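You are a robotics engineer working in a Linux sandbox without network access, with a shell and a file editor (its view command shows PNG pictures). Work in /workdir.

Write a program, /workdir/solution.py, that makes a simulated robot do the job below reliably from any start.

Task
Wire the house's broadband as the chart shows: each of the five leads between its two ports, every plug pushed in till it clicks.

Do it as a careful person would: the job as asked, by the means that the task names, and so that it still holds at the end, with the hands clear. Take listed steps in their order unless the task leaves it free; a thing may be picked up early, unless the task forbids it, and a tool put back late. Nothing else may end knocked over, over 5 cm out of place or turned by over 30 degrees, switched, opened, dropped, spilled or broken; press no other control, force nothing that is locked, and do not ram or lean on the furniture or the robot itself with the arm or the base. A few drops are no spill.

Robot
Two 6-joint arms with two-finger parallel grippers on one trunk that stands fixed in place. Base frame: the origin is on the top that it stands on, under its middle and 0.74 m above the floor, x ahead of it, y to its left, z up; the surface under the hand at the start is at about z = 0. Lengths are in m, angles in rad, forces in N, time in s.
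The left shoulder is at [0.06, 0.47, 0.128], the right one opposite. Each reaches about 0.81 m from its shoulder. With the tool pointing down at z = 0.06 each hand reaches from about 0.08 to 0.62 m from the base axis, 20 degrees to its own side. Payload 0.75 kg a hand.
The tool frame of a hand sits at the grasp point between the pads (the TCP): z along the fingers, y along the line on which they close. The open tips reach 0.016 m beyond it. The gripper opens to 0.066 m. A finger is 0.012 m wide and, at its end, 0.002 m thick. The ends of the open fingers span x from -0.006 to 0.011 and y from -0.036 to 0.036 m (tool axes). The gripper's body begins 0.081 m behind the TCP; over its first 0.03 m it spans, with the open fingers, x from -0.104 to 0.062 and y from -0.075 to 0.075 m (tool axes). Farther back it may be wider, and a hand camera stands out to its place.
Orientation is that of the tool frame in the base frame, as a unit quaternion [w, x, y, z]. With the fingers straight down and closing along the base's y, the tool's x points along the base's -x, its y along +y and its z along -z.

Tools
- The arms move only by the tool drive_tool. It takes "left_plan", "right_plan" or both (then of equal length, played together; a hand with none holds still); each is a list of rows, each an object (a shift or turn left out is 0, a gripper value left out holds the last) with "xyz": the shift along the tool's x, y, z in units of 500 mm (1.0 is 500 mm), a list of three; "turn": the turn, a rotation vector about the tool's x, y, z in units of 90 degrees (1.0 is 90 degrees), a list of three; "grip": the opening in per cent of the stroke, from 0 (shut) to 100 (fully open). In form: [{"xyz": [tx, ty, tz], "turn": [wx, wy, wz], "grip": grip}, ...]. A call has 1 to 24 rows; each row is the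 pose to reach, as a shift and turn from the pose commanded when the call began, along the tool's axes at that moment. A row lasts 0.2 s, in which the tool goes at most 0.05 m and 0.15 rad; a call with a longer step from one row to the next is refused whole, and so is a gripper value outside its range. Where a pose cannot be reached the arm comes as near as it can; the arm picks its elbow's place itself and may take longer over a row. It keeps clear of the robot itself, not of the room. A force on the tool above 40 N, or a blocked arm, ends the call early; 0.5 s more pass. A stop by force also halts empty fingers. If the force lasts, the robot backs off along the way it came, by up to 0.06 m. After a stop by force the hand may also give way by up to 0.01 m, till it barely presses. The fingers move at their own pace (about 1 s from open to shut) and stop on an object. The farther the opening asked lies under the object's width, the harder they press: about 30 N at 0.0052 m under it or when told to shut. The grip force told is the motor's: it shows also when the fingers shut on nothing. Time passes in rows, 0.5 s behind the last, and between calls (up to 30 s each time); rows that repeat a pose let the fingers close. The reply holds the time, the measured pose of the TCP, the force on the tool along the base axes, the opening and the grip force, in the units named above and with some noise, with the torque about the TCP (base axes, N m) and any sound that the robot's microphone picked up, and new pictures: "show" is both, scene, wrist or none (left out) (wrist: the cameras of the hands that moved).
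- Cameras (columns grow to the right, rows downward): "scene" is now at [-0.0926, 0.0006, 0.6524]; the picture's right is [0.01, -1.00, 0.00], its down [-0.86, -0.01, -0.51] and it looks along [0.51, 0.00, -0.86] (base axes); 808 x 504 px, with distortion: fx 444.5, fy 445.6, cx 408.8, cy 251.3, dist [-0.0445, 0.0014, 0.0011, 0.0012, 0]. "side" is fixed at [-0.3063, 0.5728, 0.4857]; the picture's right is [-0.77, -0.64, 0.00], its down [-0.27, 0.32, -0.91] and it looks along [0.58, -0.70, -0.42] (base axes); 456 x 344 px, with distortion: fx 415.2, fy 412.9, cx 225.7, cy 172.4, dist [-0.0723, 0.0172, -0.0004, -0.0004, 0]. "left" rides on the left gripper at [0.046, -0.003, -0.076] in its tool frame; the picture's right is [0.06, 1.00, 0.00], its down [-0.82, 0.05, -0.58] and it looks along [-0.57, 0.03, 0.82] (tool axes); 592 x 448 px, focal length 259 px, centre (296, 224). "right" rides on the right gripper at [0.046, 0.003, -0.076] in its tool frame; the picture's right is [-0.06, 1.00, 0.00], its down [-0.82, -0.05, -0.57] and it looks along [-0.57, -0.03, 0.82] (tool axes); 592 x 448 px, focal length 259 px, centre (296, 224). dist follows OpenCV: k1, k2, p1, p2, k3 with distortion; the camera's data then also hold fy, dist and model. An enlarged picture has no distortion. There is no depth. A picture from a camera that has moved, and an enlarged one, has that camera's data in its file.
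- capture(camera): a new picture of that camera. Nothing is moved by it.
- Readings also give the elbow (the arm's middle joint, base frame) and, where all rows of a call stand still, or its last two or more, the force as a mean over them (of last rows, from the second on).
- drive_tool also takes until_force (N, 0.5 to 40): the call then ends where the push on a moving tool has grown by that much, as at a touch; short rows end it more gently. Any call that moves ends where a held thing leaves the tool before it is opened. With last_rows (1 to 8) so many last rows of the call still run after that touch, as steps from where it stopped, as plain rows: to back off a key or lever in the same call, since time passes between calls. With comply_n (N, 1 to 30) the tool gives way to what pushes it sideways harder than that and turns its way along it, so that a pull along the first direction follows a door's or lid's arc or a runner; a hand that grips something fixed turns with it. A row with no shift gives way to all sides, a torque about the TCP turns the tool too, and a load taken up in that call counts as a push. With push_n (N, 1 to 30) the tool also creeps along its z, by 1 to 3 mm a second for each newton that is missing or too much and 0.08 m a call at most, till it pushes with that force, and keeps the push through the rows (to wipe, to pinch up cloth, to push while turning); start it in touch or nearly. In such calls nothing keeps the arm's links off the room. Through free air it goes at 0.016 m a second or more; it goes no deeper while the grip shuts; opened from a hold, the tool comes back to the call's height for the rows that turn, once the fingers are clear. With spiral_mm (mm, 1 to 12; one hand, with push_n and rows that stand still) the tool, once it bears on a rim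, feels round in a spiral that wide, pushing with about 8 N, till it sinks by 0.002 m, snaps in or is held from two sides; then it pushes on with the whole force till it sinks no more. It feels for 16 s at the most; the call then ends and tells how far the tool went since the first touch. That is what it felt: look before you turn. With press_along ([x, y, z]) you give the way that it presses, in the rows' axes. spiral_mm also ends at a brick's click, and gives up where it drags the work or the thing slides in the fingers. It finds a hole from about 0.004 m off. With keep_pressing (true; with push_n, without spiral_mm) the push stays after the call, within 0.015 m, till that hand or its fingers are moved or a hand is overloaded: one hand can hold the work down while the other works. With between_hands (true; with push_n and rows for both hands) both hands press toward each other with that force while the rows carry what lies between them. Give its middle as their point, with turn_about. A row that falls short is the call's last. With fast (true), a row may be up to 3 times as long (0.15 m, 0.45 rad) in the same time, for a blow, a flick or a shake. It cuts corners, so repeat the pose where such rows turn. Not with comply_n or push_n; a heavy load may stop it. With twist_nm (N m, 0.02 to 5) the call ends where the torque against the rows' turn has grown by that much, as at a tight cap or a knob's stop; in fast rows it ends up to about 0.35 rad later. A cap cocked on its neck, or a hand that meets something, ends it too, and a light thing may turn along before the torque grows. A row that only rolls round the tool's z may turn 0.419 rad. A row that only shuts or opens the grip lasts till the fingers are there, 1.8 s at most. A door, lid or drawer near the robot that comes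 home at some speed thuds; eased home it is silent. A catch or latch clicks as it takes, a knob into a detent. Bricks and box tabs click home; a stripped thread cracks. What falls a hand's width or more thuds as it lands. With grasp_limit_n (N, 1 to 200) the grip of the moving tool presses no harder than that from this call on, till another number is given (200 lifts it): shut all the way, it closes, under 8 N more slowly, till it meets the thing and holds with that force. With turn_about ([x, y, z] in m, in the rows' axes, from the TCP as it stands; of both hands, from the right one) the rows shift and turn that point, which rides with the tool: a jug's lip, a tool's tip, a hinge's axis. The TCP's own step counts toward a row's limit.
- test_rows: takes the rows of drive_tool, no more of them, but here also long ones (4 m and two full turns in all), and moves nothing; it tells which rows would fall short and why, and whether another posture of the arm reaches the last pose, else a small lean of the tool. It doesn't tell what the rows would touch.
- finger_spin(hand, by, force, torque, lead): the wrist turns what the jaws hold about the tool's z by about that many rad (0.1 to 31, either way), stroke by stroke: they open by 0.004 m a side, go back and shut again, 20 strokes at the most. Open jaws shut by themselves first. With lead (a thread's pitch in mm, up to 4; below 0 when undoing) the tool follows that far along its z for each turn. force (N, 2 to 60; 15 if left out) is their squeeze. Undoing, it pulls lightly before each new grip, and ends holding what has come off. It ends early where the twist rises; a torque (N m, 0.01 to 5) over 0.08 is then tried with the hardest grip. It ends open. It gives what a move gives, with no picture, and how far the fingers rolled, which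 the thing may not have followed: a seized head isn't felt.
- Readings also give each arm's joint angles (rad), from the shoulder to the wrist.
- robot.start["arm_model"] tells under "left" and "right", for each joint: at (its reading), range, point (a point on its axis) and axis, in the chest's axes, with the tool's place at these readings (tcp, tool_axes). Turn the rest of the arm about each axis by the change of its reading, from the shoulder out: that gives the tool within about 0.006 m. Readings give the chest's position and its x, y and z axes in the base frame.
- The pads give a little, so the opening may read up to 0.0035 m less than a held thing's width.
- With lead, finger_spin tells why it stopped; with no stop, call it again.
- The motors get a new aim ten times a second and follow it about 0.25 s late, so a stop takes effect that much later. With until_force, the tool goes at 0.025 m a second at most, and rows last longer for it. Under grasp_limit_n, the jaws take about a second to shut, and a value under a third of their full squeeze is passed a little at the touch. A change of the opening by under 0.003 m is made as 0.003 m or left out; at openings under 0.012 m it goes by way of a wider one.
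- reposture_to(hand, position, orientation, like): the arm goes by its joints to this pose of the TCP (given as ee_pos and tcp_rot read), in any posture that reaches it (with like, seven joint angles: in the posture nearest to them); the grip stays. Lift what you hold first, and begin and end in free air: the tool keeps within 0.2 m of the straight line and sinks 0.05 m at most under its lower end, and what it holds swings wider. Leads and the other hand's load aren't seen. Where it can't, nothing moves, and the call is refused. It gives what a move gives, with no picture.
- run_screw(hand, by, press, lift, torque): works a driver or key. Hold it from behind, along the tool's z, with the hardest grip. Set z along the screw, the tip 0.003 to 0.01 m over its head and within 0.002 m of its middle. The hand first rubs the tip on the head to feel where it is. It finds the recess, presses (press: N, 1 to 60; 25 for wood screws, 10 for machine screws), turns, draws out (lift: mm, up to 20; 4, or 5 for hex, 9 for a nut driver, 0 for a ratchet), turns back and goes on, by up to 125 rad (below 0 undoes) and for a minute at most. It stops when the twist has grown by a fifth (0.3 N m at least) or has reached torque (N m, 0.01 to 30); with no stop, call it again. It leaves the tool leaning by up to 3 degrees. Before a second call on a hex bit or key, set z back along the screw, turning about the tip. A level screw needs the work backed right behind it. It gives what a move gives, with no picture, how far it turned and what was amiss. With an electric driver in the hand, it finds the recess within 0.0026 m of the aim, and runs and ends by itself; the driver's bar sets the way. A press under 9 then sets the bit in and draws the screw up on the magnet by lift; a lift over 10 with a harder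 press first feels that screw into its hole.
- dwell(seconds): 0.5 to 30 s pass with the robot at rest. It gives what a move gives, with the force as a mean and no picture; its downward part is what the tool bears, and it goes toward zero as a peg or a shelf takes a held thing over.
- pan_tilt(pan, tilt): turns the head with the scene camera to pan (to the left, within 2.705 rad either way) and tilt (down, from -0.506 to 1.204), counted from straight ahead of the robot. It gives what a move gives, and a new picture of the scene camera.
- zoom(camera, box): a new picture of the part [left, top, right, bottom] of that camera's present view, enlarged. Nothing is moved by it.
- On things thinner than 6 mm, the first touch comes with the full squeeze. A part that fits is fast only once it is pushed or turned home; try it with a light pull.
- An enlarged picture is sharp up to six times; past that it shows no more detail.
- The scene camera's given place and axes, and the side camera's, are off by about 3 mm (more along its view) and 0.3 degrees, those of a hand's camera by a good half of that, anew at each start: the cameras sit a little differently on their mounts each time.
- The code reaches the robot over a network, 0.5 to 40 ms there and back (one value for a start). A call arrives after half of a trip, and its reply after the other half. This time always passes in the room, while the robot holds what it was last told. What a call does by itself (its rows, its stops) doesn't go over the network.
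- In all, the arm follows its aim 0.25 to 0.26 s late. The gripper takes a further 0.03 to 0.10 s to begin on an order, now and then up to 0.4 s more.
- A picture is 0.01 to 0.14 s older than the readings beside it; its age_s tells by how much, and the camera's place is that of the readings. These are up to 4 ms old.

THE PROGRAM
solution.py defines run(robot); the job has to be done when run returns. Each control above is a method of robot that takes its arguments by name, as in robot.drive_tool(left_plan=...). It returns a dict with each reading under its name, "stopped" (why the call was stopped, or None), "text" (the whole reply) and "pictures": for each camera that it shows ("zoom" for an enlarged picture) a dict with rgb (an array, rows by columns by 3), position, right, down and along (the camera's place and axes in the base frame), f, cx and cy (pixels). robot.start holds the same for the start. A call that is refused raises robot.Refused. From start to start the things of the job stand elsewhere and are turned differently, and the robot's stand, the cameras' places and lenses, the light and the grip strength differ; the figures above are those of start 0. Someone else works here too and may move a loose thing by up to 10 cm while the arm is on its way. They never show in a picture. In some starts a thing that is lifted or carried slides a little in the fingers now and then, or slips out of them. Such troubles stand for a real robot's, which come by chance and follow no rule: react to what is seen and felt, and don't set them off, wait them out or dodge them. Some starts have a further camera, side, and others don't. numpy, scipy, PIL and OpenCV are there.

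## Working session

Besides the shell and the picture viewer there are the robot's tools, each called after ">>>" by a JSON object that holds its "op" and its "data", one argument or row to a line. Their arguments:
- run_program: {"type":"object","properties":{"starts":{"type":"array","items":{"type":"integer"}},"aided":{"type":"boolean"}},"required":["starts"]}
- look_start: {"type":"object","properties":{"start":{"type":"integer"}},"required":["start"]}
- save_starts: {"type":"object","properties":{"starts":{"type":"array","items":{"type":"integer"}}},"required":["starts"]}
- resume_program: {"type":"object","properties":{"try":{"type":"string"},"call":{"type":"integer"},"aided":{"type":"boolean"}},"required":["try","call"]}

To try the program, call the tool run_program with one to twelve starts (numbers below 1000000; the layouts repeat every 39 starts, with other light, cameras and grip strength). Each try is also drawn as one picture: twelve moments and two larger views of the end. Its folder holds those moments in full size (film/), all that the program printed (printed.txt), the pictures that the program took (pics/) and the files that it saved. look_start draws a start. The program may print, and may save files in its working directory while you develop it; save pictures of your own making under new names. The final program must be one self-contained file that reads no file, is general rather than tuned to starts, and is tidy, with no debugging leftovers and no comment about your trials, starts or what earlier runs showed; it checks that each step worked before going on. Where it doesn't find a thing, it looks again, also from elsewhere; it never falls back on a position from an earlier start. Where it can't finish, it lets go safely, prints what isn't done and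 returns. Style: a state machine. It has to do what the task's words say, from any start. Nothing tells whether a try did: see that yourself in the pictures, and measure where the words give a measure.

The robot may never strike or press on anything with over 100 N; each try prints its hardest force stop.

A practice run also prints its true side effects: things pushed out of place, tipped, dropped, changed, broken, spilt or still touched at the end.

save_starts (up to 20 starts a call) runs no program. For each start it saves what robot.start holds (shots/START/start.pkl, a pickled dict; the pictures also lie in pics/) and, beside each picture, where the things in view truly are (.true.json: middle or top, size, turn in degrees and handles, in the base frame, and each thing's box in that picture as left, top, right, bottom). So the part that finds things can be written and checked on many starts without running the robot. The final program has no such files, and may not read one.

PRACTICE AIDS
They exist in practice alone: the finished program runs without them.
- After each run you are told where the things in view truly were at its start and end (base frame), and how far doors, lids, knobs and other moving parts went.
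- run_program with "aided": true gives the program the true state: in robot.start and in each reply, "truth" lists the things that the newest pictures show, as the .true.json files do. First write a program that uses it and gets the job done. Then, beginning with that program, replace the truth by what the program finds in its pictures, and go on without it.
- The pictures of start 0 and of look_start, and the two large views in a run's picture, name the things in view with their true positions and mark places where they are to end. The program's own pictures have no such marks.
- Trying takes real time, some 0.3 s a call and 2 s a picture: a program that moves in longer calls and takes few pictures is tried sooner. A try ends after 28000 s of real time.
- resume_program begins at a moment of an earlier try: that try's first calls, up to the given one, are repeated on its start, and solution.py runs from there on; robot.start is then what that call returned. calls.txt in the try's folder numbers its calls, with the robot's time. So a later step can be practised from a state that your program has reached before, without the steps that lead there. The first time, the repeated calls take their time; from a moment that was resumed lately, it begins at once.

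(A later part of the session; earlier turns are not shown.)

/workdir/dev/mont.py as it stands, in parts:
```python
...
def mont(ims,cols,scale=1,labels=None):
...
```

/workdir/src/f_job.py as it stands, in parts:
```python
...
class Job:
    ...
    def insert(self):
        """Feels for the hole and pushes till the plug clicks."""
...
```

```bash
cd /workdir && cat src/c_plug.py src/d_chart.py src/d_survey.py; cat dev/tr.py dev/sum.py dev/lg.sh dev/build.py dev/rs.py dev/t6.py
```

```text
# ------------------------------------------------------------------ the plugs
# A plug's frame: origin in the middle of the boot's front face, x to the tip, z on the contacts' side.

NOSE = np.array([[-2, -5.9, -4], [13, 5.9, 4]]) * MM
BOOT = np.array([[-24, -7, -6], [0, 7, 6]]) * MM
TAIL = np.array([[-60, -3.5, -3.5], [-24, 3.5, 3.5]]) * MM
TIP = pose((NOSE[1, 0], 0, 0))
CONTACTS = np.array([10.25, 0, 4.05]) * MM
CONTACT_YS = (np.arange(8) - 3.5) * 1.03 * MM
LYING_HEIGHT = BOOT[1, 2]
BOOT_SIDE, BOOT_FRONT, BOOT_BACK, NOSE_SIDE, NOSE_TIP, SLEEVE, CONTACT_SIDE, CONTACT_END = range(8)

# Hues as log(red / green) and log(blue / green), less those of the table top.
HUES = {"grey": (-0.06, 0.13), "blue": (-0.45, 0.62), "green": (-0.60, -0.39),
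        "yellow": (0.13, -1.05), "red": (1.0, 0.03)}


def hue_of(tones):
    return tones[..., [0, 2]] - tones[..., 1:2]


def likeness(tones, colour):
    """From 0 to 1: how much these tones (logs less the table's) look like a lead's colour."""
    aim = np.array(HUES[colour], np.float32)
    size, hue = norm(aim), hue_of(tones)
    part = hue @ aim / size ** 2
    off = np.abs(hue @ (aim[::-1] * [1, -1]).astype(np.float32)) / size
    like = ((part - (0.5 if colour == "yellow" else 0.25)) / 0.3).clip(0, 1) * (2 - off / (0.05 + 0.13 * size)).clip(0, 1)
    if colour == "grey":
        like *= (3.2 - part).clip(0, 1) * ((tones[..., 1] + 1.3) / 0.3).clip(0, 1)
    return like


def behind(eye, points, box):
    """Which points this box hides from the eye."""
    rays = eye - points + 1e-9
    a, b = (box[0] - points) / rays, (box[1] - points) / rays
    leave = np.maximum(a, b).min(1)
    return (leave > np.minimum(a, b).max(1)) & (leave > 0.002)


def outline_box(edges, eye, box, radius, tags):
    """Adds the outline of a box with rounded edges; tags are for its long, front and back edges."""
    middle, half = box.mean(0), (box[1] - box[0]) / 2 - radius
    for axis, signs in itertools.product(range(3), itertools.product((-1, 1), repeat=2)):
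        corner, along = np.insert(signs, axis, 0), np.eye(3)[axis]
        place = middle + corner * half
        outward = unit(np.cross(along, eye - place))
        outward *= np.sign(outward @ corner)
        tag = tags[0] if axis == 0 else tags[1] if corner[0] > 0 else tags[2]
        if tag is not None and (outward * corner >= 0).all():
            place, span = place + radius * outward, 0.9 * half[axis] * along
            edges.line(place - span, place + span, outward, 14 if axis == 0 else 9, tag=tag)


def plug_edges(T, contacts=False):
    """The edges that a plug shows to a camera when its pose to the camera is T."""
    eye, edges = inv(T)[:3, 3], Edges()
    outline_box(edges, eye, BOOT, 1.7 * MM, (BOOT_SIDE, BOOT_FRONT, BOOT_BACK))
    outline_box(edges, eye, NOSE, 0.4 * MM, (NOSE_SIDE, NOSE_TIP, None))
    across = unit(np.cross([1, 0, 0], eye))
    for s in (-across, across):
        edges.line([-26 * MM, 0, 0] + 4.5 * MM * s, [-33 * MM, 0, 0] + 3.2 * MM * s, s, 6, tag=SLEEVE)
    if contacts:
        x, _, z = CONTACTS
        for y, s in itertools.product(CONTACT_YS, (-1, 1)):
            side, end = y + s * 0.335 * MM, x + s * 2.2 * MM
            edges.line((x - 1.5 * MM, side, z), (x + 1.5 * MM, side, z), (0, s, 0), 2, 1, 0.35 * MM, CONTACT_SIDE)
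            edges.line((end, y - 1e-5, z), (end, y + 1e-5, z), (s, 0, 0), 1, 1, 0.6 * MM, CONTACT_END)
    table = edges.table()
    points, on_boot = table[:, :3], table[:, 11] <= BOOT_BACK
    hidden = np.where(on_boot, behind(eye, points, NOSE.clip([0, -1, -1], 1)) | behind(eye, points, TAIL),
                      behind(eye, points, BOOT + [[-0.4 * MM], [0.4 * MM]]))
    return table[~hidden]


class Tones:
    """A picture as tones relative to the table top, smoothed to suit things at this distance."""

    def __init__(self, view, white, distance, hidden=None):
        self.view, self.hidden = view, hidden
        self.image = logs(blur(view.rgb, max(0.6, 0.35 * MM * view.f / distance))) - logs(white)

    def at(self, T, points, shifts=None):
        """Tones at a model's points, for each shift (camera's axes) if given, and whether they are in sight."""
        points = move(T, points).astype(np.float32)
        if shifts is not None:
            points = points + shifts.astype(np.float32)[:, None]
        pixels = self.view.pixels(points).astype(np.float32)
        usable = self.view.inside(pixels)
        if self.hidden is not None:
            usable &= sample(self.hidden, pixels) < 0.5
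        return sample(self.image, pixels), usable


def plug_scores(tones, T, shifts, colour, gap=1.3 * MM):
    """How well a plug of this colour shows at pose T, moved by each of the shifts: up to 1."""
    table = plug_edges(T)[::2]
    tag = table[:, 11]
    inner, usable = tones.at(T, table[:, :3] - gap * table[:, 6:9], shifts)
    outer, _ = tones.at(T, table[:, :3] + gap * table[:, 6:9], shifts)
    on_nose = np.isin(tag, (NOSE_SIDE, NOSE_TIP))
    fits = np.where(on_nose, np.maximum(likeness(inner, "grey"), 0.5 * (tag == NOSE_TIP)), likeness(inner, colour))
    step = inner - outer
    contrast = (norm(hue_of(step)) / np.where(on_nose, 0.12, 0.6 * norm(np.array(HUES[colour]))))
    contrast = np.maximum(contrast, np.abs(step[..., 1]) / (0.3 if colour == "grey" else 0.8)).clip(0, 1)
    score = (fits * (0.25 + 0.75 * contrast) * usable).mean(1)
    nose, _ = tones.at(T, grid([3.5 * MM, 6.5 * MM], [-2.5 * MM, 2.5 * MM], [3 * MM]), shifts)
    boot, _ = tones.at(T, grid(np.array([-20, -12, -4]) * MM, [-3.5 * MM, 3.5 * MM], [5 * MM]), shifts)
    paler = ((nose[..., 2].mean(1) - np.median(boot[..., 2], 1)) / (0.1 if colour == "blue" else 0.25)).clip(0, 1)
    return 0.6 * score + 0.2 * likeness(boot, colour).mean(1) + 0.2 * likeness(nose, "grey").mean(1) * paler


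def find_contacts(view, T, reach):
    """Moves a plug's pose onto the stripes of its contacts. Gives that pose and the match, up to 1."""
    step, tones, best = 0.1 * MM, logs(view.rgb[..., 2]), (T, -1.0)
    xs, ys = np.arange(-36, 28) * step, np.arange(-54, 55) * step
    stripes = np.abs(ys[:, None] - CONTACT_YS).min(1) < 0.335 * MM
    pattern = -blur(np.outer(np.abs(xs) < 2.2 * MM, stripes), 1.5)
    more = int(reach / step)
    xs, ys = np.arange(-36 - more, 28 + more) * step, np.arange(-54 - more, 55 + more) * step
    for scale in (0.94, 1, 1.06):
        P = pose(move(T, CONTACTS) * (scale - 1)) @ T
        plane = sample(tones, view.pixels(move(P, CONTACTS + grid(xs, ys, [0])))).reshape(len(xs), len(ys))
        match = cv2.matchTemplate(plane - blur(plane, 8), pattern - blur(pattern, 8), cv2.TM_CCOEFF_NORMED)
        i, j = np.unravel_index(match.argmax(), match.shape)
        if match[i, j] > best[1]:
            found = move(P, CONTACTS + [(i - more) * step, (j - more) * step, 0])
            here = move(P, CONTACTS)
            best = pose(found * here[2] / found[2] - here) @ P, float(match[i, j])
    return best


def best_poses(tones, poses, shifts, colour, count):
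    """The best few (score, pose) among the poses moved by the shifts, no two of them alike."""
    found = []
    for T in poses:
        scores = plug_scores(tones, T, shifts, colour)
        found.append((float(scores.max()), pose(shifts[scores.argmax()]) @ T))
    kept = []
    for score, T in sorted(found, key=lambda entry: -entry[0]):
        if all(norm(difference(T, other) * [1, 1, 1, 0.02, 0.02, 0.02]) > 2.5 * MM for _, other in kept):
            kept.append((score, T))
    return kept[:count]


def fit_plug(tones, T, colour, spread, reach):
    """Refines a plug's pose in a close picture; spread tells how far each coordinate may be off.
    Gives the fit, and whether the contacts show."""
    view, prior = tones.view, (T, np.array(spread, float))
    anchored, match = find_contacts(view, T, reach)
    if match < 0.55:
        return fit_edges(view, T, plug_edges, prior, np.array([1.8, 1.3, 0.9, 0.6]) * MM, tones.hidden), False
    pitches = np.arange(-30, 31, 2) * DEG
    poses = [anchored @ pose(CONTACTS, (0, pitch, 0)) @ pose(-CONTACTS) for pitch in pitches]
    across = np.linspace(-4, 4, 9) * MM
    steps = [norm(tones.at(P, grid([-1.5 * MM], across, [5.9 * MM]))[0].mean(0)
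                  - tones.at(P, grid([4 * MM], across, [4 * MM]))[0].mean(0)) for P in poses]
    scores = [plug_scores(tones, P, np.zeros((1, 3)), colour, 0.7 * MM)[0] for P in poses]
    T = poses[np.argmax(scores + 0.2 * np.array(steps) / max(steps) - 0.1 * pitches ** 2)]
    reaches = np.array([1, 0.8, 0.6, 0.4, 0.3]) * MM
    return fit_edges(view, T, lambda P: plug_edges(P, True), prior, reaches, tones.hidden), True


def plug_mask(view, T):
    """What a plug at this pose hides in a picture."""
    mask = np.zeros((view.height, view.width), np.uint8)
    for box in (NOSE, BOOT):
        corners = view.pixels(move(T, grid(*(box + [[-0.3 * MM], [0.3 * MM]]).T)))
        cv2.fillConvexPoly(mask, cv2.convexHull(corners.round().astype(np.int32)), 1)
    return mask.astype(np.float32)


# ------------------------------------------------------------------ the chart

CHART_BEHIND = 0.205  # about how far it stands behind the ports


def outline(ink, width):
    """What some writing looks like, whatever its size."""
    rows, columns = np.nonzero(ink)
    ink = ink[rows.min():rows.max() + 1, columns.min():columns.max() + 1].astype(np.float32)
    small = blur(cv2.resize(ink, (width, 18), interpolation=cv2.INTER_AREA), 1).ravel()
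    return unit(small - small.mean())


def text_match(ink, text):
    """How much this writing looks like the text: up to 1."""
    matches = []
    for font in (cv2.FONT_HERSHEY_SIMPLEX, cv2.FONT_HERSHEY_COMPLEX):
        page = cv2.putText(np.zeros((120, 400), np.uint8), text, (20, 90), font, 3, 255, 9)
        matches.append(outline(ink, 13 * len(text)) @ outline(page > 127, 13 * len(text)))
    return max(matches)


def name_matches(ink):
    """How much a label looks like each port's name."""
    columns = np.flatnonzero(ink.any(0))
    widest = np.diff(columns).argmax()
    spaced = np.diff(columns)[widest] > 0.28 * ink.any(1).sum()
    parts = np.hsplit(ink, [columns[widest] + 1]) if spaced else [ink]
    return [np.mean([text_match(*pair) for pair in zip(parts, name.split())]) if len(parts) == len(name.split()) else 0
            for name in PORTS]


def read_chart(view, board):
    """The two ports of each lead, the left one first, as the chart gives them; None if it can't be read."""
    zs, ys = np.arange(0.36, -0.06, -MM), np.arange(0.45, -0.55, -MM)
    places = grid(zs, ys, [CHART_BEHIND])[:, ::-1]
    sheet = sample(blur(view.rgb, 0.5), view.pixels(move(inv(view.T) @ board, places))).reshape(len(zs), len(ys), 3)
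    tones = logs(sheet) - logs(cv2.morphologyEx(blur(sheet, 1.5), cv2.MORPH_CLOSE, np.ones((45, 45), np.uint8)))
    _, marks, boxes, _ = cv2.connectedComponentsWithStats((tones.min(2) < -0.2).astype(np.uint8))
    bars = [k for k, (_, _, w, h, _) in enumerate(boxes) if 100 < w < 220 and 12 < h < w / 3]
    groups = [[k for k in bars if np.abs(boxes[k, [0, 2]] - boxes[first, [0, 2]]).max() < 20] for first in bars]
    bars = max(groups, key=len, default=[])
    if len(bars) != len(HUES):
        return None
    _, letters, sizes, middles = cv2.connectedComponentsWithStats((tones.max(2) < -0.6).astype(np.uint8))
    hues, labels = [], []
    for bar in bars:
        rows, columns = np.nonzero(marks == bar)
        hues.append(hue_of(np.median(tones[rows, columns][columns < columns.min() + 15], 0)))
        for end, side in ((columns.min(), -1), (columns.max(), 1)):
            level = rows[np.abs(columns - end) < 12].mean()
            away = (middles[:, 0] - end) * side
            word = (away > 0) & (away < 135) & (np.abs(middles[:, 1] - level) < 13) & (np.abs(sizes[:, 3] - 25) < 14)
            if not word.any():
                return None
            labels.append(name_matches(word[letters]))
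    match = np.array(labels)
    rows, chosen = linear_sum_assignment(-match)
    trace("chart", match[rows, chosen], match[rows, chosen] - np.sort(match, 1)[:, -2])
    if (match[rows, chosen] < np.maximum(match.max(1) - 0.1, 0.35)).any():
        return None
    names = np.array(list(PORTS))[chosen].reshape(-1, 2).tolist()
    _, colours = linear_sum_assignment(norm(np.array(hues)[:, None] - np.array(list(HUES.values()))))
    return {list(HUES)[colour]: sorted(pair, key=lambda name: -PORTS[name]) for colour, pair in zip(colours, names)}


# ------------------------------------------------- what the head camera shows

BOARD_FRONT = 0.02                # how far the wooden base stands out before the ports
TABLE = (0.04, 0.62, -0.56, 0.56)  # the part of the top that is searched: x from, x to, y from, y to


class Head:
    def __init__(self, robot):
        self.robot, self.view, self.angles = robot, None, None

    def turn(self, pan, tilt):
        if (pan, tilt) != self.angles:
            self.view, self.angles = View(self.robot.pan_tilt(pan=pan, tilt=tilt)["pictures"]["scene"]), (pan, tilt)

    def zoom(self, points):
        """An enlarged picture that holds these points."""
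        pixels = self.view.pixels(move(inv(self.view.T), points))
        size = np.array([self.view.width, self.view.height])
        half = size / 2 * np.clip((np.ptp(pixels, axis=0) / size).max(), 1 / 6, 1)
        middle = ((pixels.min(0) + pixels.max(0)) / 2).clip(half, size - half)
        box = np.r_[middle - half, middle + half].round().astype(int).tolist()
        return View(self.robot.zoom(camera="scene", box=box)["pictures"]["zoom"])


@dataclass
class Plug:
    colour: str
    T: np.ndarray
    score: float


class Survey:
    """The table as some pictures show it: where each lead's colour lies, and the loose plugs."""

    def __init__(self, views, board):
        self.xs, self.ys = np.arange(*TABLE[:2], MM), np.arange(*TABLE[2:], MM)
        self.places = grid(self.xs, self.ys, [LYING_HEIGHT]).reshape(len(self.xs), len(self.ys), 3)
        on_board = move(inv(board), self.places)
        beside = (on_board[..., 1] < BOARD_ENDS[0]) | (on_board[..., 1] > BOARD_ENDS[1])
        searched = (on_board[..., 0] < 0.025) | beside
        self.open = (on_board[..., 0] < -BOARD_FRONT) | beside
        margins = []
        for view in views:
            pixels = view.pixels(move(inv(view.T), self.places))
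            margins.append(np.minimum(pixels, [view.width - 1, view.height - 1] - pixels).min(2))
        self.source = np.where(searched & (np.max(margins, 0) > 1), np.argmax(margins, 0), -1)
        self.white = np.median(np.concatenate([
            sample(view.rgb, view.pixels(move(inv(view.T), self.places[self.open & (self.source == k)][::17])))
            for k, view in enumerate(views)]), 0)
        self.tones = [Tones(view, self.white, 0.75) for view in views]
        image = np.zeros(self.places.shape, np.float32)
        for k, tones in enumerate(self.tones):
            image[self.source == k] = tones.at(inv(tones.view.T), self.places[self.source == k])[0]
        self.maps = {colour: likeness(image, colour) for colour in HUES}
        self.plugs = {colour: self.find_plugs(colour) for colour in HUES}

    def find_plugs(self, colour):
        """The plugs of a colour, the clearest first."""
        thick = blur(self.maps[colour], 3.5)
        peaks = np.argwhere((thick > 0.55) & (thick == ndimage.maximum_filter(thick, 21)) & (self.source >= 0))
        taken, found = [], []
        for i, j in sorted(peaks.tolist(), key=lambda at: (not self.open[at[0], at[1]], -thick[at[0], at[1]])):
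            place, tones = self.places[i, j], self.tones[self.source[i, j]]
            if len(taken) == 18 or any(norm(place - other) < 10 * MM for other in taken):
                continue
            taken.append(place)
            to_camera = inv(tones.view.T)
            poses = [to_camera @ pose(place, (0, 0, yaw)) @ pose(-BOOT.mean(0)) for yaw in np.arange(0, 360, 12) * DEG]
            near = grid(np.arange(-12, 13, 2), np.arange(-12, 13, 2), [0])
            near = near[thick[(i + near[:, 0]).clip(0, len(self.xs) - 1), (j + near[:, 1]).clip(0, len(self.ys) - 1)] > 0.45]
            score, T = best_poses(tones, poses, near * MM @ to_camera[:3, :3].T, colour, 1)[0]
            if score > 0.4:
                poses = [T @ pose(turn=(0, 0, yaw)) for yaw in np.arange(-9, 10, 3) * DEG]
                near = grid(np.arange(-3, 3.1, 0.75), np.arange(-3, 3.1, 0.75), [0])
                score, T = best_poses(tones, poses, near * MM @ to_camera[:3, :3].T, colour, 1)[0]
                found.append(Plug(colour, tones.view.T @ T, score))
        plugs = []
        for plug in sorted(found, key=lambda plug: -plug.score):
            middle = move(plug.T, BOOT.mean(0))
            if plug.score > 0.55 and all(norm(move(other.T, BOOT.mean(0)) - middle) > 12 * MM for other in plugs):
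                plugs.append(plug)
        return plugs

    def at(self, image, points):
        """A map's values at places on the table."""
        return sample(np.asarray(image, np.float32), (points[..., 1::-1] - [self.ys[0], self.xs[0]]) / MM)

    def crowding(self, T, colour, margin=0.0):
        """From 0 up: how much of other leads lies on a plug at this pose, or where the fingers would come down."""
        points = grid(np.arange(-20 * MM - margin, 2 * MM + margin, MM), np.arange(-14 * MM - margin, 14.5 * MM + margin, MM), [0])
        others = np.max([self.at(self.maps[other], move(T, points)) for other in HUES if other not in (colour, "grey")], 0)
        return float(others.mean() / 0.2)
import pickle,time,re
np.set_printoptions(precision=2,suppress=True,linewidth=250)
LOG=open('log.txt','w');NS=[0];NOW=[0.]
def _f(a):
    if isinstance(a,np.ndarray) and a.shape==(6,): return '['+' '.join('%.1f'%v for v in np.r_[a[:3]*1000,a[3:]/DEG])+']'
    if isinstance(a,(float,np.floating)): return '%.3g'%a
    return str(a)
def trace(tag,*a,view=None,fits=(),survey=None,steps=(),**k):
    s=''
    if tag=='nudge':
        print('      %.1f nudge'%NOW[0],*['['+' '.join('%.1f'%v for v in x*1000)+']' for x in a],file=LOG,flush=True);return
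    if view is not None:
        im=np.ascontiguousarray(view.rgb[...,::-1].astype(np.uint8))
        for fit in fits:
            px=view.pixels(move(fit.T,fit.table[:,:3]))
            for p,v,g in zip(px,fit.visible,fit.agree):
                if abs(p).max()<5000: cv2.circle(im,(int(p[0]*8),int(p[1]*8)),8,(0,255,0) if g else (255,0,255) if v else (255,128,0),-1,cv2.LINE_AA,3)
        NS[0]+=1;s='s%03d'%NS[0];cv2.imwrite('%s_%s.jpg'%(s,tag),im,[1,80])
    if survey is not None:
        im=np.zeros(survey.places.shape,np.float32)
        for j,t in enumerate(survey.tones):
            m=sample(t.view.rgb,t.view.pixels(move(inv(t.view.T),survey.places)))
            use=(survey.source==j)|((survey.source<0)&t.view.inside(t.view.pixels(move(inv(t.view.T),survey.places))))
            im[use]=m[use]
        im=np.ascontiguousarray(im[::-1,::-1,::-1].astype(np.uint8))
        P=lambda p:(int((survey.ys[-1]-p[1])*1000),int((survey.xs[-1]-p[0])*1000))
        for c,ps in survey.plugs.items():
            for p in ps:
                cv2.line(im,P(move(p.T,[.013,0,0])),P(move(p.T,[.03,0,0])),(255,0,255),1);cv2.putText(im,'%d'%(p.score*100),P(move(p.T,[.04,0,0])),0,.35,(0,0,0),1)
        NS[0]+=1;s='s%03d'%NS[0];cv2.imwrite('%s_%s.jpg'%(s,tag),im[90:,60:-60],[1,85])
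        a=[' | '.join('%s>%s %s%s %.1f'%(t.plug.colour[:4],t.port,t.arm.side[0],'' if t.place is None else '*',t.cost) for t in steps)]
    print(('' if tag in('state','step','trouble') else '   ')+'%.1f'%NOW[0],tag,*map(_f,a),s,file=LOG,flush=True)
_note=Arm.note
def _n(self,reply):
    _note(self,reply);NOW[0]=reply['time_s']
    for l in reply['text'].split('\n'):
        if not re.match(r'(left_|right_|time_s|chest|head p|left joints|right joints|stops so|stopped in|$)',l) and NOW[0]>0: trace('text',l[:200])
Arm.note=_n
_go=Arm.go
def _g(self,*t,**k):
    q0=self.q;r=_go(self,*t,**k);c=self.chain
    q=c.inverse(self.read,self.q);qt=c.inverse(self.as_read(t[-1]),self.q);qa=c.inverse(self.aim,self.q)
    if q is not None and qt is not None and qa is not None:
        F=lambda x:'['+' '.join('%.0f'%v for v in x*1000)+']'
        print('      %.1f go'%NOW[0],self.side[0],'moved',F(q-q0),'err',F(q-qt),'lead',F(qa-q),'tcp',F((self.tool-t[-1])[:3,3]),'q',np.round(q,2),file=LOG,flush=True)
    return r
Arm.go=_g
import sys,glob,re,os,collections
for run in sorted(glob.glob(f'/workdir/runs/{sys.argv[1]}_*'),key=lambda r:int(r.split('start')[-1])):
    L=open(run+'/log.txt').read().split('\n');out=[];cur=None
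    for l in L:
        m=re.match(r'([\d.]+) step (\w+) (.*) (left|right) (\w+)',l)
        if m: cur=[f"{float(m[1]):.0f}:{m[2][:3]}>{m[3].replace(' ','').replace('ROOM','R').replace('LAN','L')}{m[4][0]}"+('*' if m[5]=='True' else '')];out.append(cur)
        elif cur is None:
            if 'trouble' in l: out.append([l])
        elif ' try [' in l: cur.append('t')
        elif ' push ' in l: cur.append('P' if 'True' in l else 'p')
        elif 'trouble' in l: cur.append(' !'+l.split()[2]+':'+' '.join(l.split()[3:])[-22:]+'!')
        elif 'stopped stopped' in l and 'sank' not in l: cur.append('S')
    n=sum('P' in c for c in out)
    print(run.split('_')[-1],n,'of',len(out),'|',' '.join(c[0]+'='+''.join(c[1:]) for c in out if len(sys.argv)>2 or ''.join(c[1:]) not in('tP','tpP')))
#!/bin/bash
grep -E "^[0-9.]+ (step|trouble)|${2:-try |push |back |stopped|text}" /workdir/runs/$1/log.txt | sed 's/  */ /g; s/stopped stopped in row/stop/; s/; the commanded.*//' | cut -c1-${3:-150}
import sys,glob,re
final='--final' in sys.argv
parts=[open(f).read() for f in sorted(glob.glob('/workdir/src/*.py'))]
extra=[open('/workdir/dev/'+f).read() for f in sys.argv[1:] if f[0]!='-']
s=''.join(parts)
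if final:
    s=''.join(l for l in s.splitlines(True) if not l.strip().startswith('trace('))
    assert 'trace' not in s
elif not any('def trace' in e for e in extra): s+='\n\ndef trace(*a,**k): pass\n'
s+=''.join('\n\n'+e for e in extra)
compile(s,'solution.py','exec')
open('/workdir/solution.py','w').write(s)
import pickle,os
np.set_printoptions(precision=1,suppress=True,linewidth=200)
def trace(*a,**k): pass
def resume(robot):
    s=robot.start
    side=min(('left','right'),key=lambda k:s[k+'_gripper_width'])
    c=Chain(MODEL[side],pose(s['chest position'],np.array(s['chest axes']).T))
    def T(r): return pose(r[side+'_ee_pos'],Rotation.from_quat(np.roll(r[side+'_tcp_rot'],-1)).as_matrix())
    T0=T(s);M=T0[:3,:3];q0=np.array(s[side+'_joint angles'])[JOINTS];J=c.forward(q0)[1]
    def show(w,r):
        t=T(r);tau=-J.T@np.r_[r[side+'_wrist_force'],r[side+'_wrist_torque']]
        print(w,'%.1f'%r['time_s'],(t-T0)[:3,3]*1000,rotvec(t[:3,:3]@M.T)/DEG,'F',r[side+'_wrist_force'],'lead',(tau/STIFFNESS*1000).round(),(r['stopped'] or '')[:50],'SNAP' if 'snap' in r['text'] else '')
        return 'snap' in r['text']
    show('start',s)
    return side,M,J,show
MODEL={'left': {'at': [1.07163, 0.45396, 0.0, 0.7491, -0.00017, 1.95774, 1.06605], 'range': [[-3.05433, 3.05433], [-1.81514, 1.22173], [0.0, 0.0], [0.03491, 3.10669], [-3.05433, 3.05433], [-1.8326, 2.19911], [-3.05433, 3.05433]], 'point': [[0.06, 0.47, -0.048], [0.06, 0.47, 0.0], [0.06, 0.47, 0.0], [0.1486, 0.3075, 0.2435], [0.2379, 0.1437, 0.3155], [0.2826, 0.0618, 0.3514], [0.2817, 0.0635, 0.2467]], 'axis': [[0.0, 0.0, -1.0], [0.878, 0.4787, 0.0], [0.0, 0.0, 0.0], [0.878, 0.4787, 0.0], [-0.4467, 0.8192, -0.3596], [0.8779, 0.4788, 0.0002], [0.009, -0.0168, 0.9998]], 'slides': [False, False, False, False, False, False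, False], 'tcp': [0.2809, 0.0651, 0.1517], 'tool_axes': [[-1.0, 0.0046, 0.0083], [0.0048, 0.9998, 0.0168], [-0.0082, 0.0168, -0.9998]]}, 'right': {'at': [0.68399, 0.02566, 0.0, 1.43204, -0.00017, 1.6989, 0.6805], 'range': [[-3.05433, 3.05433], [-1.81514, 1.22173], [0.0, 0.0], [0.03491, 3.10669], [-3.05433, 3.05433], [-1.8326, 2.19911], [-3.05433, 3.05433]], 'point': [[0.06, -0.47, -0.048], [0.06, -0.47, 0.0], [0.06, -0.47, 0.0], [0.1121, -0.4275, 0.2984], [0.2661, -0.3019, 0.321], [0.3431, -0.2391, 0.3322], [0.3419, -0.2402, 0.2275]], 'axis': [[0.0, 0.0, 1.0], [-0.6319, 0.775, 0.0], [0.0, 0.0, 0.0], [-0.6319, 0.775, 0.0], [0.7701, 0.6279, 0.1127], [-0.6319, 0.775, -0.0002], [-0.0116, -0.0097, -0.9999]], 'slides': [False, False, False, False, False, False, False], 'tcp': [0.3409, -0.2411, 0.1325], 'tool_axes': [[-0.9999, -0.0027, 0.0108], [-0.0028, 1.0, -0.0097], [-0.0108, -0.0097, -0.9999]]}}
def run(robot):
    s=robot.start;s['arm_model']=MODEL
    arm=Arm.__new__(Arm);arm.robot=robot;arm.side='right';arm.chain=c=Chain(MODEL['right'],pose(s['chest position'],np.array(s['chest axes']).T));arm.clicked=False
    arm.offset=np.zeros(3);arm.twist=np.eye(3);arm.note(s);arm.relax()
    q0=c.inverse(arm.read,arm.q);T,ax,pt=c.forward(q0);tip=move(T,[-.0176,0,.0255])
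    K=np.array([43,265,227,55,80,10.]);L=[];U=[]
    for F in ([0,0,0],[4,0,0],[8,0,0],[12,0,0],[8,5,0],[8,-5,0],[8,0,0],[0,0,0],[-3,0,0]):
        lead=c.lead(q0,0)+np.cross(ax,tip-pt)@F/K
        arm.drive([c.forward(q0+lead)[0]]*6);r=arm.reply
        q=c.inverse(arm.read,arm.q);T,a,p=c.forward(q)
        tau=-(np.cross(a,T[:3,3]-p)@r['right_mean force']+a@r['right_wrist_torque'])
        L.append(q0+lead-q);U.append(tau);print(F,r['right_mean force'],L[-1]*1000,tau)
    L,U=np.array(L),np.array(U);print([round(np.polyfit(L[:,j],U[:,j],1)[0]) for j in range(6)])
```

View /workdir/start0/pics/000_scene.png

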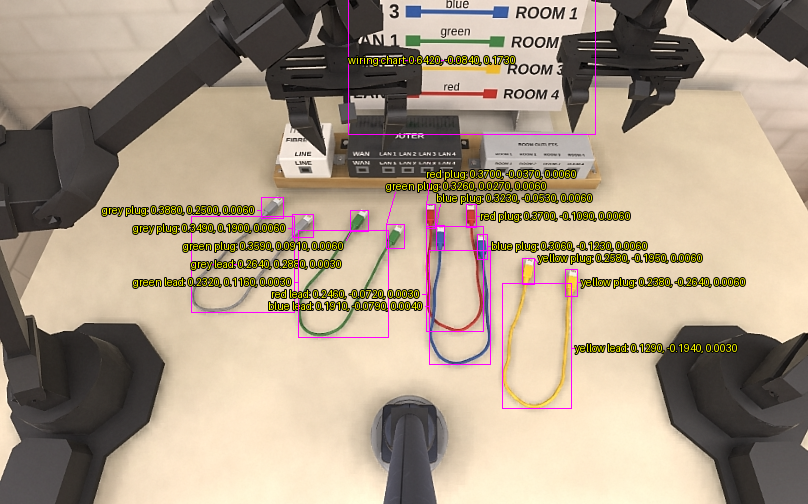

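```bash
cd /workdir && python3 dev/sum.py 034 1; python3 dev/sum.py 035 1; ls runs/034_start0 | head -5; ls runs/034_start0/*survey* ; ls runs/034_start0/film
```

```text
start0 10 of 15 | 29:gre>LINEl=tP 69:gre>WANl=tP 110:red>L2l=tpP 152:red>R4r= !descend:t down beside the plug! 172:gre>L1l= !lift:e fingers as it should! 201:blu>L3r=tpP 246:blu>R1r=tP 283:red>R4r=tP 320:yel>R3r=tpP 358:yel>L4r= !descend:t down beside the plug! 378:yel>L4r=tP 417:gre>R2r=tP 459:gre>L1l= !descend:t down beside the plug! 481:gre>L1l= !descend:t down beside the plug! 502:gre>L1l=tP
start1 7 of 18 | 29:red>L2l=tpP 70:red>R4r= !descend:t down beside the plug! 91:gre>LINEl=tP 127:gre>WANl= !descend:t down beside the plug! 147:gre>L1l=tP 185:gre>WANl= !descend:t down beside the plug! 206:red>R4r= !descend:t down beside the plug! 227:blu>L3l=tP 265:blu>R1r= !descend:t down beside the plug! 286:blu>R1r=tP 328:yel>R3r=tP 364:yel>L4r= !hover: not where it was seen! 382:yel>L4r= !hover: not where it was seen! 400:red>R4r=tP 440:gre>R2l*= !descend:t down beside the plug! 460:gre>WANl=S !hover:on its way to the plug! 475:yel>L4r= !descend:t down beside the plug! 495:gre>WANl= !descend:t down beside the plug! !survey:too many tries!
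start2 7 of 18 | 30:gre>LINEl=tP 66:gre>WANl= !descend: not where it was seen! 85:gre>WANl= !descend:t down beside the plug! 106:red>R4r= !descend:t down beside the plug! 126:gre>L1l=tP 175:gre>R2r= !descend:t down beside the plug! 197:red>L2r=tptP 263:red>R4r=tP 299:blu>R1r=tptP 364:blu>L3r=tP 411:yel>R3r=tP 452:yel>L4r= !descend:t down beside the plug! 473:yel>L4r= !carry:LAN 4 is not in sight! 507:gre>WANl= !descend:t down beside the plug! 527:gre>WANl= !descend:t down beside the plug! 550:gre>WANl= !descend:t down beside the plug! 571:gre>WANl= !descend:t down beside the plug! 593:yel>L4r= !lift:e fingers as it should! !survey:too many tries!
start3 7 of 18 | 29:red>L2l=tP 68:red>R4r= !descend:t down beside the plug! 90:gre>LINEl=tP 124:gre>WANl= !line_up:e fingers as it should! 160:gre>WANl=tp !line_up:e fingers as it should! 226:gre>L1l=tP 264:blu>R1r= !descend:t down beside the plug! 285:yel>R3r=tP 321:yel>L4r= !descend: not where it was seen! 340:blu>L3l= !descend:t down beside the plug! 364:red>R4r=tP 407:gre>R2l*= !descend:t down beside the plug! 427:blu>L3l=tP 478:blu>R1r= !descend:t down beside the plug! 499:blu>R1r=tP 544:gre>R2l*= !descend:t down beside the plug! 564:gre>R2l*= !hover: not where it was seen! 581:yel>L4r= !descend:t down beside the plug! !survey:too many tries!
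start4 9 of 18 | 29:yel>R3r=tP 68:yel>L4r=tptP 140:red>L2l= !descend:t down beside the plug! 162:gre>L1l=tptP 230:gre>R2r= !descend:t down beside the plug! 252:gre>LINEl=tP 291:gre>WANl=tP 338:blu>L3r= !descend:t down beside the plug! 358:blu>R1r=tP 401:blu>L3r=tSpSpSpS !back_off:e fingers as it should!S 456:red>R4r=tP 494:red>L2r=tP 539:gre>R2r= !descend:t down beside the plug! 561:blu>L3r=tptp !back_off:oes not reach that far! 634:gre>R2r=S !descend:t down beside the plug! 656:blu>L3r=tP 696:gre>R2r= !descend:t down beside the plug! 718:gre>R2r= !descend:t down beside the plug! !survey:too many tries!
start5 9 of 14 | 30:gre>LINEl=tP 67:gre>WANl=tP 103:blu>R1r=tP 146:blu>L3l= !descend: not where it was seen! 168:red>L2l=tP 212:red>R4r= !descend:t down beside the plug! 233:blu>L3l=tP 273:gre>L1l=tptP 339:yel>R3r= !descend:t down beside the plug! 357:red>R4r=tP 394:gre>R2r= !descend:t down beside the plug! 416:yel>L4r=tP 460:yel>R3r=ttP 507:gre>R2r= !descend:t down beside the plug!S !survey:o loose plug was found!
start6 8 of 18 | 30:gre>LINEl=tP 64:gre>WANl=tp !back_off:e fingers as it should! 121:red>L2l=tptptSpSP 214:red>R4r= !descend:t down beside the plug! 236:gre>L1l=tptP 300:yel>R3r= !descend:t down beside the plug! 317:blu>R1r=tpP 367:blu>L3r=tP 407:red>R4r= !carry:e fingers as it should! 441:red>R4r=tP 481:gre>R2r= !descend:t down beside the plug! 505:yel>L4r=tp !back_off:e fingers as it should! 563:yel>R3r=tP 600:yel>L4r=tptP 664:gre>R2r= !descend:t down beside the plug! 688:gre>R2r= !descend:t down beside the plug! 712:gre>R2l*= !descend:t down beside the plug! 733:gre>R2l*= !descend:t down beside the plug! !survey:too many tries!
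calls.txt
film
film.png
log.txt
pics
runs/034_start0/s005_survey.jpg
runs/034_start0/s013_survey.jpg
runs/034_start0/s021_survey.jpg
runs/034_start0/s029_survey.jpg
runs/034_start0/s032_survey.jpg
runs/034_start0/s036_survey.jpg
runs/034_start0/s044_survey.jpg
runs/034_start0/s052_survey.jpg
runs/034_start0/s060_survey.jpg
runs/034_start0/s068_survey.jpg
runs/034_start0/s071_survey.jpg
runs/034_start0/s079_survey.jpg
runs/034_start0/s087_survey.jpg
runs/034_start0/s090_survey.jpg
runs/034_start0/s093_survey.jpg
00_0s.png
01_29s.png
02_60s.png
03_83s.png
04_118s.png
05_150s.png
06_190s.png
07_236s.png
08_300s.png
09_357s.png
10_450s.png
11_547s.png
```

View /workdir/runs/034_start0/film.png

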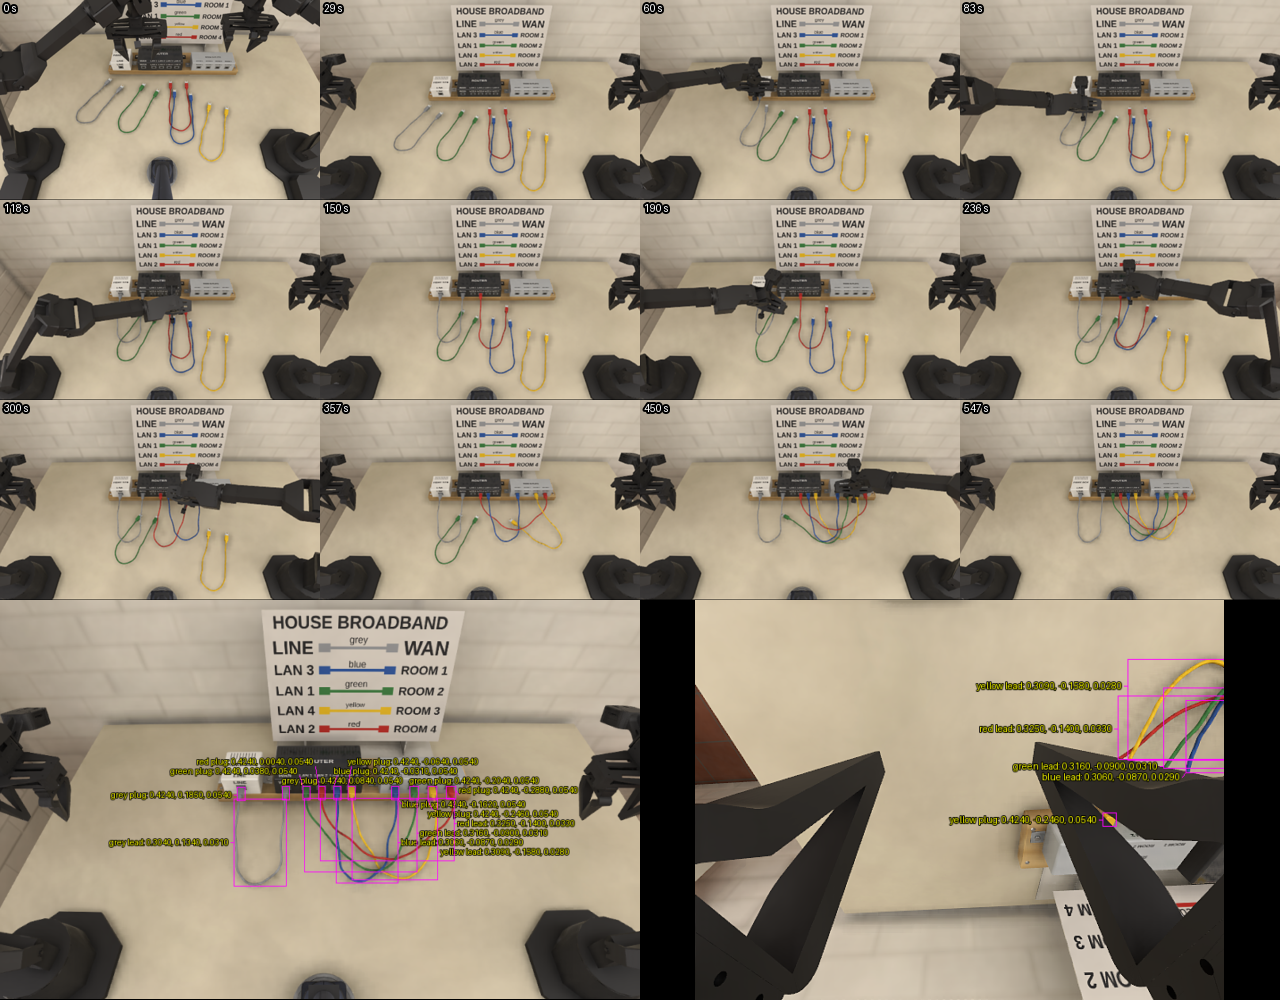

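```bash
cd /workdir && cat dev/mont.py; sed -n 1,200p runs/034_start0/log.txt | cut -c1-190 | sed -n 20,75p
```

```text
import sys,cv2,numpy as np
def mont(ims,cols,scale=1,labels=None):
    ims=[cv2.imread(i) if isinstance(i,str) else i for i in ims]
    h=max(i.shape[0] for i in ims); w=max(i.shape[1] for i in ims)
    rows=(len(ims)+cols-1)//cols
    out=np.zeros((rows*h,cols*w,3),np.uint8)
    for k,i in enumerate(ims):
        i=i.copy()
        if labels: cv2.putText(i,str(labels[k]),(5,int(22/scale)),0,0.7/scale,(0,0,255),max(1,int(2/scale)))
        out[k//cols*h:k//cols*h+i.shape[0],k%cols*w:k%cols*w+i.shape[1]]=i
    return cv2.resize(out,None,fx=scale,fy=scale,interpolation=cv2.INTER_AREA if scale<1 else cv2.INTER_CUBIC)
if __name__=='__main__':
    out,cols,scale=sys.argv[1],int(sys.argv[2]),float(sys.argv[3])
    fs=sys.argv[4:]
    cv2.imwrite(out,mont(fs,cols,scale,[f.split('/')[-1][:-4] if 'shots' not in f else f.split('/')[1] for f in fs]))
   43.1 down [-0.1 -0.4 -0.8 0.0 -0.1 -0.2] [-3.   1.6  0.9] 
43.1 state grasp 
   44.0 width 0.0129 
44.0 state lift 
   46.6 held True 0.951 [0.4 0.0 0.4 -0.1 0.1 -0.0] s008
46.6 state carry 
   49.9 held True 0.946 [0.4 0.0 0.3 -0.1 -0.1 -0.2] s009
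   49.9 sight 62 1 [0.8 0.4 0.9 -0.0 0.0 0.0] [-27.9 2.5 -1.7 -0.2 -0.3 -0.1] s010
49.9 state line_up 
   52.0 at [-0.3 -0.1 -1.3 0.1 -0.1 -0.2] 
   52.0 held True 0.982 [0.5 0.0 0.3 -0.2 -0.0 -0.2] s011
   52.0 sight 36 1 [0.1 0.0 0.0 -0.0 0.0 0.0] [-9.3 -0.1 -1.4 0.1 -0.0 -0.2] s012
   53.9 try [-2.9 -0.6 -0.4 -0.0 -0.0 -0.3] 
53.9 state insert 
   60.1 text the left tool went since the first touch: [0.0121, 0.0003, 0.0002] 
   60.1 text heard: snap 
   60.1 stopped stopped in row 3 (left hand): it sank and bears again, or is held from two sides; the commanded pose is now the measured one 
   60.1 push 22 [14.1 -0.5 -1.4 0.0 2.0 -0.6] [-1.1  1.3  5.2] True 
   60.9 relaxed [14.1 -0.5 -1.3 -0.0 1.9 -0.6] [0.2 0.4 1.8] 
60.9 state let_go 
69.4 state survey 
   69.4 survey grey>WAN l 3.2 | blue>LAN 3 r 5.5 | blue>ROOM 1 r 11.9 | gree>LAN 1 l 5.3 | gree>ROOM 2 r 7.3 | yell>LAN 4 r 6.5 | yell>ROOM 3 r 6.1 | red>LAN 2 l 5.1 | red>ROOM 4 r 6.1 s013
69.4 step grey WAN left False 
69.4 state hover 
   76.9 plug 0.964 True 0.979 [-0.2 -0.7 1.0 -0.1 0.8 -1.2] s014
76.9 state descend 
   78.5 plug 0.998 True 0.993 [1.3 -1.3 -0.1 -0.2 0.6 -0.8] s015
   79.8 down [-0.6 1.1 -1.4 0.2 0.3 0.0] [ 0.2 -0.8 -2.9] 
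   81.3 down [-0.1 -1.2 -0.0 -0.1 0.0 0.1] [-2.4  2.7  2.3] 
   82.7 down [-1.2 -1.2 0.5 -0.1 0.1 -0.3] [-2.   0.9  2.8] 
82.7 state grasp 
   83.8 width 0.0129 
83.8 state lift 
   86.4 held True 0.89 [2.8 0.1 -0.7 -0.0 0.3 0.1] s016
86.4 state carry 
   89.3 held True 0.96 [3.0 0.1 -0.8 -0.1 0.4 0.1] s017
   89.3 sight 55 1 [-0.7 -0.4 -0.6 -0.0 -0.1 0.0] [-27.3 0.7 0.0 -0.1 0.1 -0.3] s018
89.3 state line_up 
   91.4 at [-2.3 -0.4 -0.9 -0.2 0.1 -0.1] 
   91.4 held True 0.976 [3.1 0.1 -0.8 -0.1 0.3 0.1] s019
   91.4 sight 32 1 [-0.0 0.0 0.0 -0.0 -0.0 0.0] [-11.2 -0.4 -0.9 -0.2 -0.0 -0.1] s020
   93.5 try [-4.3 -0.7 0.3 0.1 0.1 -0.1] 
93.5 state insert 
   100.2 text the left tool went since the first touch: [0.0122, 0.0005, 0.0] 
   100.2 text heard: snap 
   100.2 stopped stopped in row 3 (left hand): it sank and bears again, or is held from two sides; the commanded pose is now the measured one 
   100.2 push 22 [13.6 -0.8 -0.8 -0.3 1.5 -0.8] [-0.6  1.7  2. ] True 
   100.9 relaxed [13.6 -0.8 -0.7 -0.3 1.5 -0.8] [ 1.7 -0.5 -1.2] 
100.9 state let_go 
109.5 state survey 
   109.5 survey blue>LAN 3 r 5.5 | blue>ROOM 1 r 11.9 | gree>LAN 1 l 5.2 | gree>ROOM 2 r 7.3 | yell>LAN 4 r 6.5 | yell>ROOM 3 r 6.1 | red>LAN 2 l 5.1 | red>ROOM 4 r 6.1 s021
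109.5 step red LAN 2 left False 
109.5 state hover 
   119.0 plug 0.983 True 0.879 [-0.7 0.4 0.3 0.4 0.0 -0.8] s022
119.0 state descend 
   120.5 plug 0.935 True 0.915 [1.5 -0.0 -0.9 0.0 -0.2 -0.2] s023
```

```bash
cd /workdir && for r in runs/034_start0 runs/035_start*; do grep -h " held False" $r/log.txt | sed "s#^#$r #"; done; fs=$(for r in runs/034_start0 runs/035_start*; do grep -h " held False" $r/log.txt | awk -v r=$r '{print r"/"$NF"_held.jpg"}'; done); python3 dev/mont.py dev/v/m.png 4 0.6 $fs; head -c 1500 runs/034_start0/calls.txt
```

```text
runs/034_start0    188.9 held False 0.889 [-2.0 0.1 0.8 -0.1 -0.3 -0.1] s035
runs/035_start2    609.6 held False 0.954 [1.5 -0.1 0.2 -0.0 2.9 -0.1] s105
runs/035_start3    147.4 held False 0.455 [3.4 -0.0 2.7 0.2 12.9 -0.6] s030
runs/035_start3    213.8 held False 0.574 [-1.0 0.6 1.1 0.3 20.0 -0.4] s041
runs/035_start4    442.1 held False 0.639 [-0.3 -0.4 0.1 -0.0 -19.6 0.2] s078
runs/035_start6    108.5 held False 0.667 [1.4 1.0 4.2 -0.7 21.4 -0.5] s021
runs/035_start6    428.3 held False 0.833 [2.3 -0.2 1.6 -0.1 -3.5 -0.0] s076
runs/035_start6    549.7 held False 0.699 [2.0 -0.7 2.6 -0.2 -2.5 -0.9] s096
1 0.8 s reposture_to
2 4.9 s drive_tool
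3 5.7 s drive_tool
4 6.4 s reposture_to
5 9.3 s drive_tool
6 10.1 s drive_tool
7 11.2 s pan_tilt
8 11.2 s zoom
9 11.6 s zoom
10 11.9 s zoom
11 16.1 s drive_tool
12 16.1 s zoom
13 21.2 s drive_tool
14 21.9 s drive_tool
15 21.9 s zoom
16 24.7 s drive_tool
17 24.7 s zoom
18 28.7 s drive_tool
19 29.4 s drive_tool
20 29.4 s zoom
21 29.5 s zoom
22 37.0 s drive_tool
23 37.0 s zoom
24 38.7 s drive_tool
25 38.7 s zoom
26 40.0 s drive_tool
27 41.5 s drive_tool
28 43.1 s drive_tool
29 44.0 s drive_tool
30 46.6 s drive_tool
31 46.6 s zoom
32 49.9 s drive_tool
33 49.9 s zoom
34 52.0 s drive_tool
35 52.0 s zoom
36 53.9 s drive_tool
37 60.1 s drive_tool
38 60.9 s reposture_to
39 62.3 s drive_tool
40 64.5 s drive_tool
41 68.0 s drive_tool
42 69.4 s drive_tool
43 69.4 s zoom
44 69.4 s zoom
45 76.9 s drive_tool
46 77.0 s zoom
47 78.5 s drive_tool
48 78.5 s zoom
49 79.8 s drive_tool
50 81.3 s drive_tool
51 82.7 s drive_tool
52 83.8 s drive_tool
53 86.4 s drive_tool
54 86.4 s zoom
55 89.3 s drive_tool
56 89.3 s zoom
57 91.4 s drive_tool
58 91.4 s zoom
59 93.5 s drive_tool
60 100.2 s drive_tool
61 100.9 s reposture_to
62 101.8 s drive_tool
63 104.0 s drive_tool
64 108.2 s drive_tool
65 109.5 s drive_tool
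66 109.5 s zoom
67 109.5 s zoom
68 118.2 s drive_tool
69 119.0 s drive_tool
70 119.0 s zoom
71 120.5 s drive_tool
72 120.6 s zoom
73 121.8 s drive_tool
74 123.4 s drive_tool
75 124.7 s drive_tool
76 125.7 s drive_tool
77 128.2 s drive_tool
78 128.3 s zoom
7
```

View /workdir/dev/v/m.png

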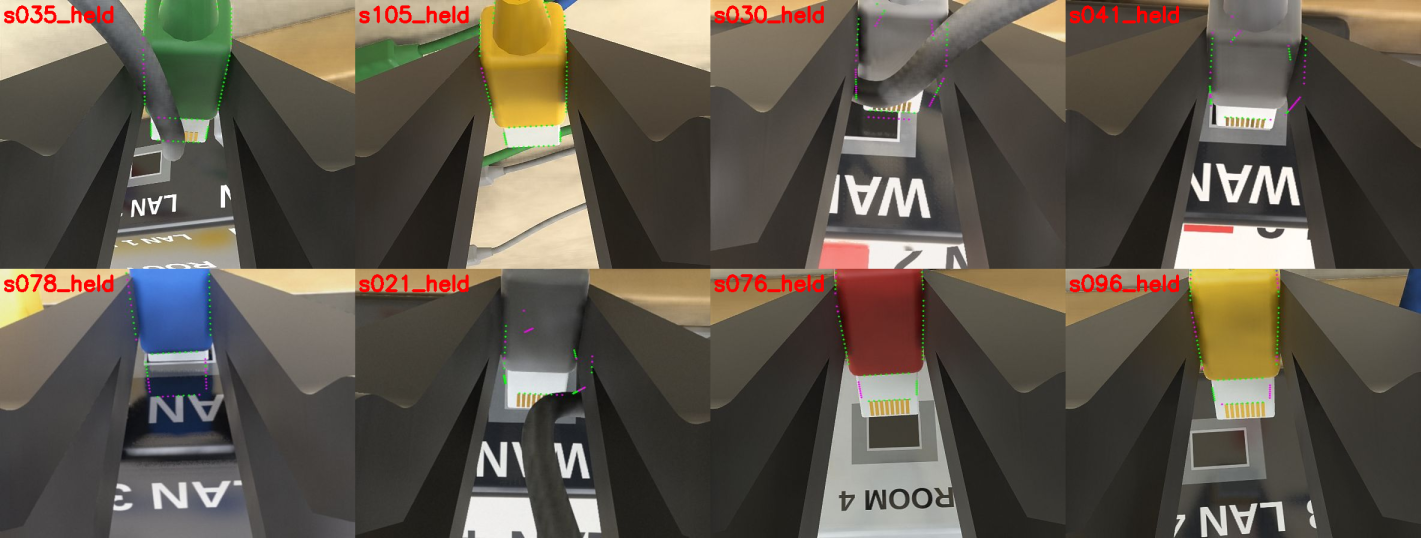

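```bash
cd /workdir && python3 - <<'E'
import cv2,sys,glob
sys.path.insert(0,'dev')
from mont import mont
ims=[]
for s in range(0,20):
    f=sorted(glob.glob(f'shots/{s}/pics/*scene.png'))[0]
    ims.append(cv2.imread(f)[130:450,170:640])
cv2.imwrite('dev/v/m.png',mont(ims,5,0.66,list(range(20))))
E
```

```text
(no output)
```

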